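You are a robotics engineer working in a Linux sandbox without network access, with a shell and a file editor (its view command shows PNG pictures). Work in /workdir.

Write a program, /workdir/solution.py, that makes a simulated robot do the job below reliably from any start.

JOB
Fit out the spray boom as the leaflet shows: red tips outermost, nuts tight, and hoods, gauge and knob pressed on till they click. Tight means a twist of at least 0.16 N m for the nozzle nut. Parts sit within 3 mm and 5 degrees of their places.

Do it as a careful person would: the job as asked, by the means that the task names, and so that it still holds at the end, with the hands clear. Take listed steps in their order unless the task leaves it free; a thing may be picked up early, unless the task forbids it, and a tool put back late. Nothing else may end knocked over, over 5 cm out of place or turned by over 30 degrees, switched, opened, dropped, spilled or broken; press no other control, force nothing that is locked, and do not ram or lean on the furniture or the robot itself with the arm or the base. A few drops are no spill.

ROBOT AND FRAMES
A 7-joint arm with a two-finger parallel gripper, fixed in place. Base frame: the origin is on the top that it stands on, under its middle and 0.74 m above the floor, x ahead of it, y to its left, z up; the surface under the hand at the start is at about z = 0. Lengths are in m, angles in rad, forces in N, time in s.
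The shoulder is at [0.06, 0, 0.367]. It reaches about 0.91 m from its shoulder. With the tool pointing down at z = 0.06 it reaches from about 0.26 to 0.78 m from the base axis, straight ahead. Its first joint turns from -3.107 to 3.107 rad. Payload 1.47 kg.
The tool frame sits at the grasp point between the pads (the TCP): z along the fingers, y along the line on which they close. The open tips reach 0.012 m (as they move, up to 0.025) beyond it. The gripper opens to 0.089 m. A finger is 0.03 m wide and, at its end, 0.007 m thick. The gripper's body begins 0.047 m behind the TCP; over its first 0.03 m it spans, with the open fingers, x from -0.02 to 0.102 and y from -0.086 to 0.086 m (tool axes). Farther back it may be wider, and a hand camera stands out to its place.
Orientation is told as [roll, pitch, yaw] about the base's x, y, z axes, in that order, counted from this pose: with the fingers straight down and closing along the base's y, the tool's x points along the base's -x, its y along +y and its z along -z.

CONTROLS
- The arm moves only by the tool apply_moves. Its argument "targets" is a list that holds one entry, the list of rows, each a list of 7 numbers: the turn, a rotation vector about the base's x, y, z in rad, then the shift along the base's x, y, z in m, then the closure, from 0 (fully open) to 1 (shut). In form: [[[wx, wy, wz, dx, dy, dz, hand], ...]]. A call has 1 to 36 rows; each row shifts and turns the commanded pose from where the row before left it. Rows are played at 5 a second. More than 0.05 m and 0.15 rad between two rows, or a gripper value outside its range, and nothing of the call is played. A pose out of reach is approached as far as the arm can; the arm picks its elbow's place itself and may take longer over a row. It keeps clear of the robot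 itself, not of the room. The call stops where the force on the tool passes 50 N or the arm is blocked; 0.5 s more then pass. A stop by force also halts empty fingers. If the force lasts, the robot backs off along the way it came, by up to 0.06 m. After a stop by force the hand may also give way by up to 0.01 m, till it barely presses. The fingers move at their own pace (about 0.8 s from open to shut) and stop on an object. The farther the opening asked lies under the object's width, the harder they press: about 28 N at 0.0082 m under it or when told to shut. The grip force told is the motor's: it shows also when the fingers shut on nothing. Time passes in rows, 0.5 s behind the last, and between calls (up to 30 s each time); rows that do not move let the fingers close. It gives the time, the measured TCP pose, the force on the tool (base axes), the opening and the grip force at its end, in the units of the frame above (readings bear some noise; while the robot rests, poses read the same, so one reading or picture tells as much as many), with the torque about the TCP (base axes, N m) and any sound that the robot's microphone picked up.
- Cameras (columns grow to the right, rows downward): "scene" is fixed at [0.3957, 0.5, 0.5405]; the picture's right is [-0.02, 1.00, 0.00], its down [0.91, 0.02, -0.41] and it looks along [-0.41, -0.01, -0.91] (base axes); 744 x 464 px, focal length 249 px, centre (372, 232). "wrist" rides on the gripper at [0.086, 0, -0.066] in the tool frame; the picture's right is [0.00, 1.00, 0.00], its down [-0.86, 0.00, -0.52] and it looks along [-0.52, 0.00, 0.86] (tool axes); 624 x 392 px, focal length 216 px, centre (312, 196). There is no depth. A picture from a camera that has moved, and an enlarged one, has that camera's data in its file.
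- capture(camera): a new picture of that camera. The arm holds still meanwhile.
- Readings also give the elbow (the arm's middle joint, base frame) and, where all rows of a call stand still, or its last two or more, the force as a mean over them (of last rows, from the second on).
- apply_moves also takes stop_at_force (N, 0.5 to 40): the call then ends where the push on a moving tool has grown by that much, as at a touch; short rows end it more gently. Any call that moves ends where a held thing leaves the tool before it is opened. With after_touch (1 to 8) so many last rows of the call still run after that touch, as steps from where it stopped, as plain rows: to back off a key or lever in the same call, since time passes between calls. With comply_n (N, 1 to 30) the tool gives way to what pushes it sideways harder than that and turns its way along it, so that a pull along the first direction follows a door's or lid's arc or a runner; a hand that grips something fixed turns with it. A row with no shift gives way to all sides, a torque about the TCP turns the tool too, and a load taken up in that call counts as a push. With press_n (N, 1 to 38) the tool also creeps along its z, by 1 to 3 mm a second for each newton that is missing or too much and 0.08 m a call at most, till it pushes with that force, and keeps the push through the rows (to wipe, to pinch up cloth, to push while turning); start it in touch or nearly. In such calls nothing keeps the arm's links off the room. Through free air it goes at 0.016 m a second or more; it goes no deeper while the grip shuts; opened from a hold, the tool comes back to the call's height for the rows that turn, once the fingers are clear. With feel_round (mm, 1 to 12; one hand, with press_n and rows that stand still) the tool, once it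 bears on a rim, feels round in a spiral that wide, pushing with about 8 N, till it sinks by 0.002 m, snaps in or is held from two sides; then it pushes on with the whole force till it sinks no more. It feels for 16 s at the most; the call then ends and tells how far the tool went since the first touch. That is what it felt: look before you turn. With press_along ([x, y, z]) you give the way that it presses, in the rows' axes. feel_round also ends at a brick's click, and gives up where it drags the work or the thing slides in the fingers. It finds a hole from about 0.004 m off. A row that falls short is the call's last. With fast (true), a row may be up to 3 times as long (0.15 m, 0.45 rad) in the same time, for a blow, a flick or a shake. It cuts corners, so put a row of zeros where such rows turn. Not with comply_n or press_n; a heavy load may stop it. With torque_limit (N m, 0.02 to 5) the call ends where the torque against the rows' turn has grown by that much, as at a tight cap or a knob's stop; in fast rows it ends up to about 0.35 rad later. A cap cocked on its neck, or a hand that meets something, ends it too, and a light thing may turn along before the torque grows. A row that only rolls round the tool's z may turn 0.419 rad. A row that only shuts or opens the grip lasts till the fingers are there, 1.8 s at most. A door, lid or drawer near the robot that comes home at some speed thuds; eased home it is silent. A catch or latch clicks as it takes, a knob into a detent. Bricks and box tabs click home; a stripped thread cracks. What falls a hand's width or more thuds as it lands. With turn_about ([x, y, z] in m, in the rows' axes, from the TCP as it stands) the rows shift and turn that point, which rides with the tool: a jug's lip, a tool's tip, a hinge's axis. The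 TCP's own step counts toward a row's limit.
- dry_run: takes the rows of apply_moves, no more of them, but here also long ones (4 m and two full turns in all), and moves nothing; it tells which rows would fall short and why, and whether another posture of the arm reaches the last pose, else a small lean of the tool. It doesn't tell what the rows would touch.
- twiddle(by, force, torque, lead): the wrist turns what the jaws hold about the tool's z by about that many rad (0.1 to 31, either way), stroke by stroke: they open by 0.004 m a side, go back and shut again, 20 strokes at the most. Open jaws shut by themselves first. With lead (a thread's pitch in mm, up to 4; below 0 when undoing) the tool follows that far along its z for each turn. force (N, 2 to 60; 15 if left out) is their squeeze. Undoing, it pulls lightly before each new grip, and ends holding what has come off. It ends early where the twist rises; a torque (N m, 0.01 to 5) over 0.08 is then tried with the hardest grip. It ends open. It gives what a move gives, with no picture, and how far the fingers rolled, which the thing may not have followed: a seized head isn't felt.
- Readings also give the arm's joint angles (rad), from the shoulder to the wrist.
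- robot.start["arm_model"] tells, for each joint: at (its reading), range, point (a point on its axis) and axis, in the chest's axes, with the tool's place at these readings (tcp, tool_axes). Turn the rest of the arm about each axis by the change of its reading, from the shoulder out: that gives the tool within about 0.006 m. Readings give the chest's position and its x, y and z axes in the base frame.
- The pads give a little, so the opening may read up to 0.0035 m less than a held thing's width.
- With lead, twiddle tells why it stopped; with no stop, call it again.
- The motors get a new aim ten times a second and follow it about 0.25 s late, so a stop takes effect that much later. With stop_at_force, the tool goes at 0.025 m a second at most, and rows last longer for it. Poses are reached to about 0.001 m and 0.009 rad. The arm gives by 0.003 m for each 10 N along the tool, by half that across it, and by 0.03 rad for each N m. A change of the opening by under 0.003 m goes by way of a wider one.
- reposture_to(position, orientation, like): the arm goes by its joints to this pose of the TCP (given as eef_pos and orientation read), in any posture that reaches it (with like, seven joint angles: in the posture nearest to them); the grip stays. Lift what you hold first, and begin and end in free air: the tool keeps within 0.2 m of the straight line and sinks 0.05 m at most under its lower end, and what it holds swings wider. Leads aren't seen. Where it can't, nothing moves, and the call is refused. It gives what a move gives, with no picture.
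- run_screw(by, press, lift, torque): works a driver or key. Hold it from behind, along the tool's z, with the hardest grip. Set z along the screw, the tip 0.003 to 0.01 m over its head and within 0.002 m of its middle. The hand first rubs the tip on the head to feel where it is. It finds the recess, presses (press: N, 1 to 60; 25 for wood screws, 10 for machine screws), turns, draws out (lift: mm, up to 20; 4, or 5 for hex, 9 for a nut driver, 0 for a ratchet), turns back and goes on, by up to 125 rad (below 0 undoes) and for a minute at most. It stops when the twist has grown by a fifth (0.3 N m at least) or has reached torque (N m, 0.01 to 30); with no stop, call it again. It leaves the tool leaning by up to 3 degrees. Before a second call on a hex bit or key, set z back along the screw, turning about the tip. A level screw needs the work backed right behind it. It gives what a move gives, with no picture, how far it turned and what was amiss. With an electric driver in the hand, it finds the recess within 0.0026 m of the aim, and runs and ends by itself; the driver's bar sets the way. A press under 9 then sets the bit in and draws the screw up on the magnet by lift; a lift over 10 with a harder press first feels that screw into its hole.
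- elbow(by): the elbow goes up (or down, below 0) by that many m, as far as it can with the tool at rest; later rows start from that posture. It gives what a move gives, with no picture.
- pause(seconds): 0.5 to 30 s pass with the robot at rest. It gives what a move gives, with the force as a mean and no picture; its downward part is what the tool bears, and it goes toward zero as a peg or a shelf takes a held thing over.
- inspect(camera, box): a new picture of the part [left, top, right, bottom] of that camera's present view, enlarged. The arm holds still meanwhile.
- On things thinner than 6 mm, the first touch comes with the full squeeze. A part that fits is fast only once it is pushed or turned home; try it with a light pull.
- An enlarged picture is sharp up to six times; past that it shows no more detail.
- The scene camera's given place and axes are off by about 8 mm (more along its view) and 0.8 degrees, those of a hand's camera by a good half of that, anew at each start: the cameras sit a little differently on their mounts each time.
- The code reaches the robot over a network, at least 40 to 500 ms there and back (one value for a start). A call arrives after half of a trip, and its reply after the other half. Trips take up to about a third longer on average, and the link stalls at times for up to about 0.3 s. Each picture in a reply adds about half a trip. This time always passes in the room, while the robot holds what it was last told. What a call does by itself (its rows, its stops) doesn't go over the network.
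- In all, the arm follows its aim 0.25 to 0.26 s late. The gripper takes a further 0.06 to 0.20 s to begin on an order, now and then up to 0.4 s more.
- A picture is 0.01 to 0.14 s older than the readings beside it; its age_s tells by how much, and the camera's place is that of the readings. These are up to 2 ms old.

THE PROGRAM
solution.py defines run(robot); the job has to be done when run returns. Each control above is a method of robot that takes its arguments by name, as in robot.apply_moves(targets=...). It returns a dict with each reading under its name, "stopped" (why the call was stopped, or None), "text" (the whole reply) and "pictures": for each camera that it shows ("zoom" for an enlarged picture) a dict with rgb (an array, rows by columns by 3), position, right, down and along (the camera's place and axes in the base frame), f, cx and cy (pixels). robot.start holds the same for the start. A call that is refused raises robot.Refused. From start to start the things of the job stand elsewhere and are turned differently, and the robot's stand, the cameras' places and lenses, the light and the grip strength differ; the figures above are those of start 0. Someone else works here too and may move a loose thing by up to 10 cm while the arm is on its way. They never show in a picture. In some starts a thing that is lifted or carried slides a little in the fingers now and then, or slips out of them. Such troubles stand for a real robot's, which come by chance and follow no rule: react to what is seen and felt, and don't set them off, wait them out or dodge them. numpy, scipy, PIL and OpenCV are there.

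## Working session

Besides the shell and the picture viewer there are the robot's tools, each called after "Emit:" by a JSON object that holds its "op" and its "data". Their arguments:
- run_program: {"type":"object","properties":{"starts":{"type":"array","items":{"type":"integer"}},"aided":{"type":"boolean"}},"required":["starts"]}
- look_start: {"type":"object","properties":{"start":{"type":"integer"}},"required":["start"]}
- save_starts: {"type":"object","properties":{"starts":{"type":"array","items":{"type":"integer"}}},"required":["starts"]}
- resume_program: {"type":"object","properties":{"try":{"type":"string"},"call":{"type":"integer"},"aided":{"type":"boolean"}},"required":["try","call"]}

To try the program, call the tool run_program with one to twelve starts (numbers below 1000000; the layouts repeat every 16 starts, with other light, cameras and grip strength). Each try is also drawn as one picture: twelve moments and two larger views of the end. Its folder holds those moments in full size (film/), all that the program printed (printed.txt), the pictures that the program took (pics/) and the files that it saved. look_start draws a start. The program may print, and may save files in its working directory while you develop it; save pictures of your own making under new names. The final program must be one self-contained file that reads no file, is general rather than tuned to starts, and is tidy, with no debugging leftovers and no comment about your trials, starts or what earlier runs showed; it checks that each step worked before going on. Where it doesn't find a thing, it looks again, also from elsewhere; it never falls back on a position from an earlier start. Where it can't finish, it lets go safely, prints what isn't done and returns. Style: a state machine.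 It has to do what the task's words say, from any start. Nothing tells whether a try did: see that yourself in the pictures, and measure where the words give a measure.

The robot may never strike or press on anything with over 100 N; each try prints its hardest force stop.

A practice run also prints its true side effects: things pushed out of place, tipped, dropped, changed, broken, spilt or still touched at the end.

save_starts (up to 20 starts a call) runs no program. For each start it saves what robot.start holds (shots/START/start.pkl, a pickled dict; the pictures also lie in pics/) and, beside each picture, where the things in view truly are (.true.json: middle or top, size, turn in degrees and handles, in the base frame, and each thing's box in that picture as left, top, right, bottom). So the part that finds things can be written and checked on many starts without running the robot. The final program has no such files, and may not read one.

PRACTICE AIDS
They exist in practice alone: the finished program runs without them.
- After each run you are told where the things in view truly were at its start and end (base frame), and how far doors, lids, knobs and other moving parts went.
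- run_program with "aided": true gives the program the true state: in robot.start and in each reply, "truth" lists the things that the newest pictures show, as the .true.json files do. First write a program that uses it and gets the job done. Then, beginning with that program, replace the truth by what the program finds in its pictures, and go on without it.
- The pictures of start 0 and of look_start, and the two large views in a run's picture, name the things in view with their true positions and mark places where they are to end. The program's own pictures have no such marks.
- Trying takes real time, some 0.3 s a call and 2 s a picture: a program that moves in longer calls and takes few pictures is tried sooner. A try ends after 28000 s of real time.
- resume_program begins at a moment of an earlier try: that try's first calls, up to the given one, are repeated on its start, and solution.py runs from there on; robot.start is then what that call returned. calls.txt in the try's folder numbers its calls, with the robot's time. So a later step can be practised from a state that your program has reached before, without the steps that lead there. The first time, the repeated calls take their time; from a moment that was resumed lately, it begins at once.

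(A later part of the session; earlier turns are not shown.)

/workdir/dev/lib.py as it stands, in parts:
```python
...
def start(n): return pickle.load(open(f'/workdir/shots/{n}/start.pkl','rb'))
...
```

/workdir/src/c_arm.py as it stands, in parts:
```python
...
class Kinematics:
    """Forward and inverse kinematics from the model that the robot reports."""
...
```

```bash
cd /workdir; ls runs/008_start0/pics | head -80 | tr '\n' ' '; cat dev/mont.py; cut -c1-220 runs/008_start0/printed.txt | head -60; cat dev/t10.py
```

```text
000_scene.json 000_scene.png 000_wrist.json 000_wrist.png 007_zoom.json 007_zoom.png 014_zoom.json 014_zoom.png 019_zoom.json 019_zoom.png 026_zoom.json 026_zoom.png 035_zoom.json 035_zoom.png 042_zoom.json 042_zoom.png 047_zoom.json 047_zoom.png 054_zoom.json 054_zoom.png 063_zoom.json 063_zoom.png 070_zoom.json 070_zoom.png 073_zoom.json 073_zoom.png 076_zoom.json 076_zoom.png 079_zoom.json 079_zoom.png 088_zoom.json 088_zoom.png 094_zoom.json 094_zoom.png 099_zoom.json 099_zoom.png 107_zoom.json 107_zoom.png 111_zoom.json 111_zoom.png 116_zoom.json 116_zoom.png 124_zoom.json 124_zoom.png 130_zoom.json 130_zoom.png 135_zoom.json 135_zoom.png import sys
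from PIL import Image
out=sys.argv[1]; cols=int(sys.argv[2]); rot=int(sys.argv[3]); sc=float(sys.argv[4]); fs=sys.argv[5:]
ims=[Image.open(f).convert('RGB').rotate(rot) for f in fs]
ims=[i.resize((int(i.width*sc),int(i.height*sc)),Image.LANCZOS) for i in ims]
w=max(i.width for i in ims);h=max(i.height for i in ims)
W=Image.new('RGB',(w*cols,h*((len(ims)+cols-1)//cols)))
for k,i in enumerate(ims): W.paste(i,((k%cols)*w,(k//cols)*h))
W.save(out)
===== strainer
t: 6.3 | eef_pos: [0.1555, 0.3446, 0.043] | orientation: [-0.002, 0.0, -1.569] | force: [-0.3, 1.1, -0.3] | mean force: [0.22, -0.26, 0.24] | wrist_torque: [-0.01, 0.02, 0.01] | finger_gap: 0.0152 | gripper_force: 13.8
t: 8.2 | eef_pos: [0.1561, 0.3444, 0.1602] | orientation: [-0.002, 0.0, -1.569] | force: [-0.3, 0.5, 0.2] | wrist_torque: [0.03, 0.0, 0.0] | finger_gap: 0.0152 | gripper_force: 14.4
  TRUE gauze strainer [0.156, 0.345, 0.13] 1 -23.0
  trim 2 [-1.1  0.4 -0.7]
  TRUE gauze strainer [0.331, 0.35, 0.084] 1 -23.0
0.08999554527414015 t: 18.6 | eef_pos: [0.3306, 0.3499, 0.0923] | orientation: [-0.002, 0.0, -1.569] | force: [0.7, 0.5, 1.1] | wrist_torque: [0.02, -0.02, -0.03] | finger_gap: 0.0152 | gripper_force: 14.2 | stopped in r
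t: 19.8 | eef_pos: [0.3319, 0.3499, 0.0921] | orientation: [-0.002, 0.0, -1.569] | force: [0.1, 0.4, 0.0] | mean force: [-0.02, 0.08, 0.14] | wrist_torque: [-0.01, 0.0, 0.01] | finger_gap: 0.0287 | gripper_force: 0.1
  TRUE gauze strainer [0.33, 0.35, 0.06] 0 -22.0
push t: 26.0 | eef_pos: [0.3316, 0.35, 0.0963] | orientation: [-0.002, 0.0, -1.569] | force: [0.1, 0.5, 0.6] | wrist_torque: [-0.01, 0.0, 0.04] | finger_gap: 0.0 | gripper_force: 21.9 | stopped in row 8: the force on the
  TRUE gauze strainer [0.331, 0.35, 0.06] 0 -22.0
===== blue
t: 36.0 | eef_pos: [0.2772, 0.4638, 0.0342] | orientation: [-0.003, 0.0, -0.002] | force: [-0.2, 0.1, -0.4] | mean force: [0.15, -0.09, 0.09] | wrist_torque: [-0.01, 0.0, 0.02] | finger_gap: 0.0116 | gripper_force: 16.8
t: 38.1 | eef_pos: [0.2768, 0.463, 0.1598] | orientation: [-0.005, 0.0, -0.002] | force: [-0.1, 0.4, -0.4] | wrist_torque: [0.05, 0.01, 0.0] | finger_gap: 0.0116 | gripper_force: 16.2
  TRUE blue spray tip [0.278, 0.463, 0.136] 1 62.0
  trim 2 [ 0.2 -0.5  0.1]
  TRUE blue spray tip [0.33, 0.35, 0.087] 0 -27.0
0.10041256686770343 t: 46.7 | eef_pos: [0.3308, 0.3501, 0.101] | orientation: [0.0, -0.001, -1.569] | force: [-0.1, -0.8, 0.6] | wrist_torque: [0.02, -0.01, -0.03] | finger_gap: 0.0116 | gripper_force: 16.1 | stopped in 
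t: 47.8 | eef_pos: [0.3308, 0.3501, 0.1009] | orientation: [0.0, -0.001, -1.569] | force: [0.7, -0.9, 0.1] | mean force: [-0.08, 0.03, 0.03] | wrist_torque: [0.01, -0.04, -0.01] | finger_gap: 0.0238 | gripper_force: 0.1
  TRUE blue spray tip [0.331, 0.35, 0.077] 0 -27.0
push t: 53.4 | eef_pos: [0.3312, 0.3508, 0.1115] | orientation: [0.0, -0.001, -1.569] | force: [0.3, 0.4, 0.1] | wrist_torque: [0.01, 0.0, 0.02] | finger_gap: 0.0003 | gripper_force: 22.4 | stopped in row 7: the force on
  TRUE blue spray tip [0.331, 0.35, 0.077] 0 -28.0
===== nut
t: 64.2 | eef_pos: [0.1537, 0.7007, 0.0304] | orientation: [-0.002, 0.0, -0.998] | force: [-0.7, 0.1, 0.5] | mean force: [0.08, -0.03, -0.07] | wrist_torque: [-0.02, -0.02, 0.0] | finger_gap: 0.0274 | gripper_force: 14.0
t: 66.3 | eef_pos: [0.154, 0.7002, 0.1595] | orientation: [-0.002, -0.002, -0.998] | force: [0.9, 0.4, -0.1] | wrist_torque: [-0.01, -0.01, -0.05] | finger_gap: 0.0274 | gripper_force: 14.1
  TRUE nozzle nut [0.154, 0.701, 0.141] 0 -168.0
  trim 2 [ 0.2 -0.1 -0.5]
  TRUE nozzle nut [0.331, 0.35, 0.102] 0 160.0
0.08777225575051661 t: 76.8 | eef_pos: [0.3302, 0.3497, 0.0944] | orientation: [0.002, 0.0, -1.567] | force: [-0.4, 0.0, -0.3] | wrist_torque: [-0.01, 0.0, -0.02] | finger_gap: 0.0274 | gripper_force: 14.1 | stopped in r
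  TRUE nozzle nut [0.33, 0.35, 0.075] 0 160.0
t: 139.6 | eef_pos: [0.3303, 0.3491, 0.0889] | orientation: [0.005, 0.002, 0.515] | force: [0.2, -0.5, 0.1] | mean force: [0.01, -0.22, -0.05] | wrist_torque: [-0.02, 0.02, 0.03] | finger_gap: 0.0414 | gripper_force: 0.0
  TRUE nozzle nut [0.33, 0.349, 0.068] 0 104.0
t: 160.5 | eef_pos: [0.3301, 0.349, 0.0885] | orientation: [-0.005, -0.003, -3.131] | force: [-0.2, 0.8, 0.6] | mean force: [-0.01, -0.12, 0.12] | wrist_torque: [0.0, 0.02, -0.02] | finger_gap: 0.0414 | gripper_force: 0.
  TRUE nozzle nut [0.33, 0.349, 0.068] 0 75.0
===== hood
t: 170.1 | eef_pos: [0.1114, 0.4268, 0.0557] | orientation: [0.002, 0.0, -1.002] | force: [0.0, 0.4, -0.2] | mean force: [0.02, 0.05, 0.15] | wrist_torque: [-0.03, 0.0, -0.01] | finger_gap: 0.0549 | gripper_force: 13.8
t: 172.0 | eef_pos: [0.1123, 0.426, 0.16] | orientation: [0.002, 0.0, -1.002] | force: [-0.1, 0.9, -0.5] | wrist_torque: [-0.01, -0.02, 0.0] | finger_gap: 0.0549 | gripper_force: 13.8
  TRUE drift hood [0.113, 0.426, 0.129] 0 133.0
  trim 2 [-0.6  0.7 -0.6]
  TRUE drift hood [0.332, 0.349, 0.116] 0 101.0
0.09661395160225576 t: 183.4 | eef_pos: [0.3308, 0.3508, 0.0909] | orientation: [0.0, 0.004, -1.571] | force: [-4.0, -0.5, 10.3] | wrist_torque: [0.02, 0.06, -0.12] | finger_gap: 0.0541 | gripper_force: 12.3 | heard: sna
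t: 185.1 | eef_pos: [0.3306, 0.3507, 0.0908] | orientation: [0.0, 0.004, -1.571] | force: [-0.5, -0.1, -0.2] | mean force: [0.21, 0.56, 0.29] | wrist_torque: [-0.01, 0.0, 0.0] | finger_gap: 0.0684 | gripper_force: 0.1
  TRUE drift hood [0.331, 0.349, 0.068] 0 103.0
===== gauge
t: 195.0 | eef_pos: [0.2733, 0.132, 0.0439] | orientation: [0.002, 0.0, -0.001] | force: [-0.1, 0.3, -0.1] | mean force: [-0.06, -0.02, 0.2] | wrist_torque: [-0.01, 0.03, 0.04] | finger_gap: 0.0411 | gripper_force: 13.8
t: 196.9 | eef_pos: [0.2718, 0.1314, 0.1607] | orientation: [0.002, 0.0, -0.001] | force: [0.2, 0.5, -0.6] | wrist_torque: [-0.02, -0.06, 0.01] | finger_gap: 0.0411 | gripper_force: 13.6
  TRUE pressure gauge [0.272, 0.132, 0.135] 0 -2.0
  trim 1 [-0.3  0.   0.4]
  TRUE pressure gauge [0.331, 0.28, 0.076] 0 -91.0
0.09024113880445779 t: 205.5 | eef_pos: [0.3306, 0.2811, 0.0859] | orientation: [0.002, 0.0, -1.573] | force: [-3.7, -1.0, 12.8] | wrist_torque: [-0.05, 0.08, -0.04] | finger_gap: 0.0404 | gripper_force: 13.9 | heard: sn
t: 207.4 | eef_pos: [0.3305, 0.2811, 0.0856] | orientation: [0.002, 0.0, -1.574] | force: [-0.3, -0.3, -0.3] | mean force: [0.17, -0.02, 0.11] | wrist_torque: [0.01, -0.01, 0.04] | finger_gap: 0.0536 | gripper_force: 0.1
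  TRUE pressure gauge [0.33, 0.279, 0.064] 0 -90.0
===== knob
t: 217.9 | eef_pos: [0.4512, -0.0454, 0.0343] | orientation: [0.002, 0.0, -1.573] | force: [-0.3, 0.6, 0.4] | mean force: [-0.08, -0.06, -0.04] | wrist_torque: [-0.02, -0.04, 0.0] | finger_gap: 0.0358 | gripper_force: 16
t: 219.9 | eef_pos: [0.451, -0.0456, 0.1614] | orientation: [0.002, 0.0, -1.573] | force: [0.1, 0.5, -0.8] | wrist_torque: [0.0, 0.02, 0.01] | finger_gap: 0.0358 | gripper_force: 16.7
  trim 2 [-0.2  0.2  0.4]
0.08925863986500215 t: 229.2 | eef_pos: [0.4105, 0.2796, 0.0854] | orientation: [0.0, 0.0, -1.571] | force: [-4.8, -2.6, 15.2] | wrist_torque: [-0.02, 0.14, 0.03] | finger_gap: 0.0358 | gripper_force: 15.9 | heard: snap
t: 230.8 | eef_pos: [0.4104, 0.2796, 0.0852] | orientation: [0.002, 0.0, -1.573] | force: [0.4, 0.4, -0.5] | mean force: [0.29, -0.03, 0.32] | wrist_torque: [0.04, -0.01, 0.04] | finger_gap: 0.0494 | gripper_force: 0.1
from lib import *
tiles=[]; sc={}
for d in sorted(glob.glob('runs/013_*')):
    K=keep(d); _,_,B,me,tc=K[0]; F=pics(d)
    for (_,_,p,es),bp in zip(K[1:],B.parts):
        E=[Edges(view(F[e['call']],me),B,[bp]) for e in es]; k=p.kind; n=kname(k).replace('RED_','').replace('BLUE_','')
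        if p.seat:
            q,s=measure(E[:2],[p],.003,freedom(3,.01,1e-4)); q2,s2=q,0
        else:
            q,s=measure(E[:2],resting_guesses(k,p.middle,[0],[0]),.014,freedom(3,.01,1e-4))
            q2,s2=measure(E[:2],resting_guesses(k,p.middle,[0],np.delete(k.tilts,1)),.012,freedom(3,.3,.02),4)
        q3,s3=refine(E[:2],q,freedom(3,3,.2))
        q4,s4=refine(E[2:],q,freedom(3,.01,1e-4))
        sc.setdefault(n,[]).append([s,s-s2,s3-s,np.degrees(q3.tilt),(q3.middle[2]-q.middle[2])*1e3,s4,np.linalg.norm(q4.middle-q.middle)*1e3,np.linalg.norm(p.middle-q.middle)*1e3])
        if s-s2<.1 or s<.55 and not p.seat or q3.tilt>.08:
            q5,s5=measure(E[:2],resting_guesses(k,p.middle,[0,.006],[0,*k.tilts]),.012,freedom(3,2,.15),6)
            print(d[5:],n,round(s,2),round(s2,2),round(s5,2),round(np.degrees(q5.tilt)),q5.middle)
            tiles+=[draw(e.view,[q5],208,f'{d[-2:]} {s:.2f} {s5:.2f}') for e in E]
print('score, margin, gain free, tilt free, dz, s3rd, d3rd, dcoarse')
for n,v in sc.items(): print(n,*[np.percentile(c,[5,50,95]).round(2) for c in np.array(v).T])
sheet(tiles[:36],9)
```

```bash
cd /workdir; P=runs/008_start0/pics; python dev/mont.py v/a.png 3 0 0.8 $P/014_zoom.png $P/019_zoom.png $P/042_zoom.png $P/047_zoom.png $P/070_zoom.png $P/076_zoom.png $P/094_zoom.png $P/111_zoom.png $P/130_zoom.png
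```

```text
(no output)
```

View /workdir/v/a.png

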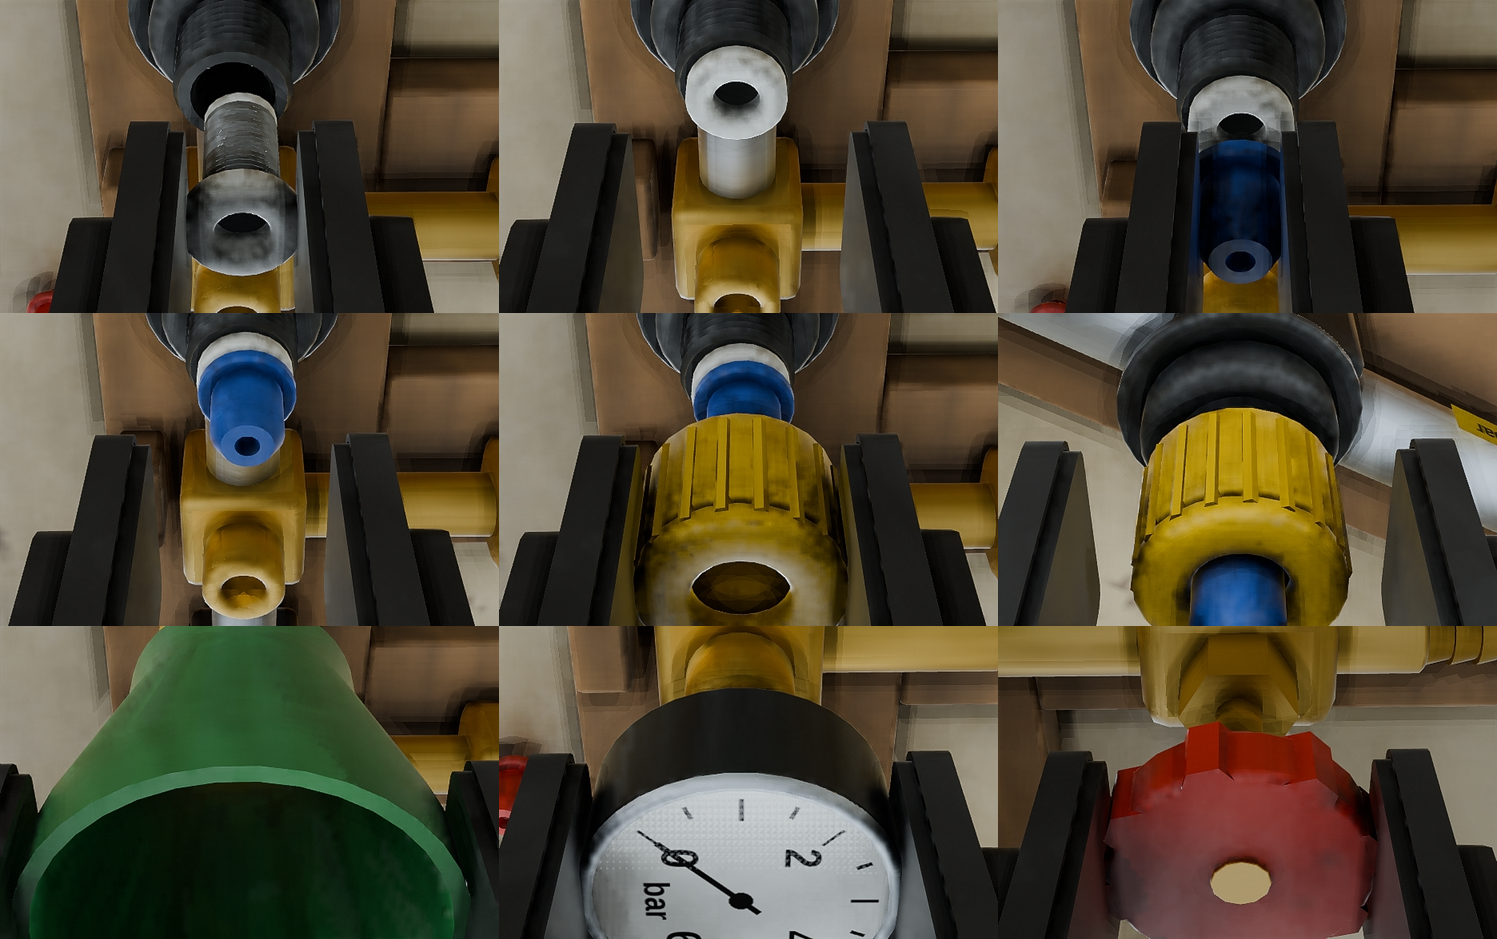

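```bash
cd /workdir
python - <<'E'
import sys; sys.path.insert(0,'dev')
from lib import *
s=start(0); k=Kinematics(s)
print(k.at,k.low,k.high); print(k.points); print(k.axes); print(k.tcp)
for n in range(16): print(n,np.round(start(n)['joint angles'],2),np.round(start(n)['eef_pos'],2))
E
ls runs/008_start0 runs/008_start0/film
```

```text
[ 1.5301 -0.0023  0.1038  2.1311  0.0002  1.013  -1.5076] [-3.0543 -2.0246 -3.0543 -0.0524 -3.0543 -1.6581 -3.0543] [3.0543 2.0595 3.0543 3.1591 3.0543 3.1067 3.0543]
[[ 0.06    0.      0.3669]
 [ 0.06    0.      0.3669]
 [ 0.06   -0.0007  0.6599]
 [ 0.0567  0.0517  0.6601]
 [ 0.0357  0.3826  0.5445]
 [ 0.0357  0.3826  0.5445]
 [ 0.031   0.4585  0.4475]]
[[ 0.      0.      1.    ]
 [-0.9992  0.0407  0.    ]
 [-0.0001 -0.0023  1.    ]
 [-0.998  -0.0632 -0.0002]
 [-0.0535  0.8467 -0.5294]
 [-0.998  -0.0631 -0.0002]
 [ 0.0002  0.     -1.    ]]
[0.031  0.4585 0.2977]
0 [ 1.53 -0.    0.1   2.13  0.    1.01 -1.51] [0.03 0.46 0.3 ]
1 [ 1.52 -0.51 -1.27  2.35 -0.57  1.03 -2.53] [0.46 0.07 0.26]
2 [ 0.89 -0.27  0.13  2.22  0.04  1.19 -2.14] [0.26 0.34 0.36]
3 [ 0.49 -0.05  0.11  1.98  0.    1.22 -2.54] [0.44 0.26 0.37]
4 [-0.88 -0.2   0.44  2.3   0.1   1.03  2.65] [ 0.43 -0.16  0.31]
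5 [ 1.22 -0.47 -1.11  2.3  -0.47  1.11 -2.76] [ 0.46 -0.    0.3 ]
6 [ 1.54 -0.72 -1.17  2.23 -0.68  1.32 -2.45] [0.46 0.05 0.33]
7 [-0.84 -0.06  0.04  2.05  0.    1.15  2.34] [ 0.38 -0.32  0.35]
8 [ 1.07  0.01  0.12  1.97 -0.    1.16 -1.96] [0.24 0.44 0.35]
9 [ 0.82 -0.22  0.1   2.46  0.03  0.91 -2.24] [0.29 0.3  0.27]
10 [ 0.42  0.09  0.22  2.05 -0.02  1.01 -2.49] [0.45 0.29 0.29]
11 [ 1.26  0.12  0.83  2.01 -0.1   1.05 -1.01] [-0.17  0.43  0.3 ]
12 [-1.13 -0.37  0.07  2.56  0.03  0.95  2.06] [ 0.23 -0.3   0.28]
13 [ 1.21 -0.43  0.11  2.44  0.05  1.12 -1.85] [0.14 0.34 0.33]
14 [-0.69 -0.19  0.13  2.26  0.03  1.08  2.57] [ 0.41 -0.22  0.32]
15 [ 0.98 -0.59 -0.4   2.46 -0.23  1.25 -2.42] [0.34 0.15 0.35]
runs/008_start0:
calls.txt
film
film.png
pics
printed.txt
solution.py

runs/008_start0/film:
00_0s.png
01_10s.png
02_24s.png
03_35s.png
04_47s.png
05_59s.png
06_72s.png
07_140s.png
08_170s.png
09_193s.png
10_218s.png
11_233s.png
```

```bash
cd /workdir; python dev/mont.py v/a.png 2 0 0.8 runs/008_start0/film/03_35s.png runs/008_start0/film/10_218s.png
```

```text
(no output)
```

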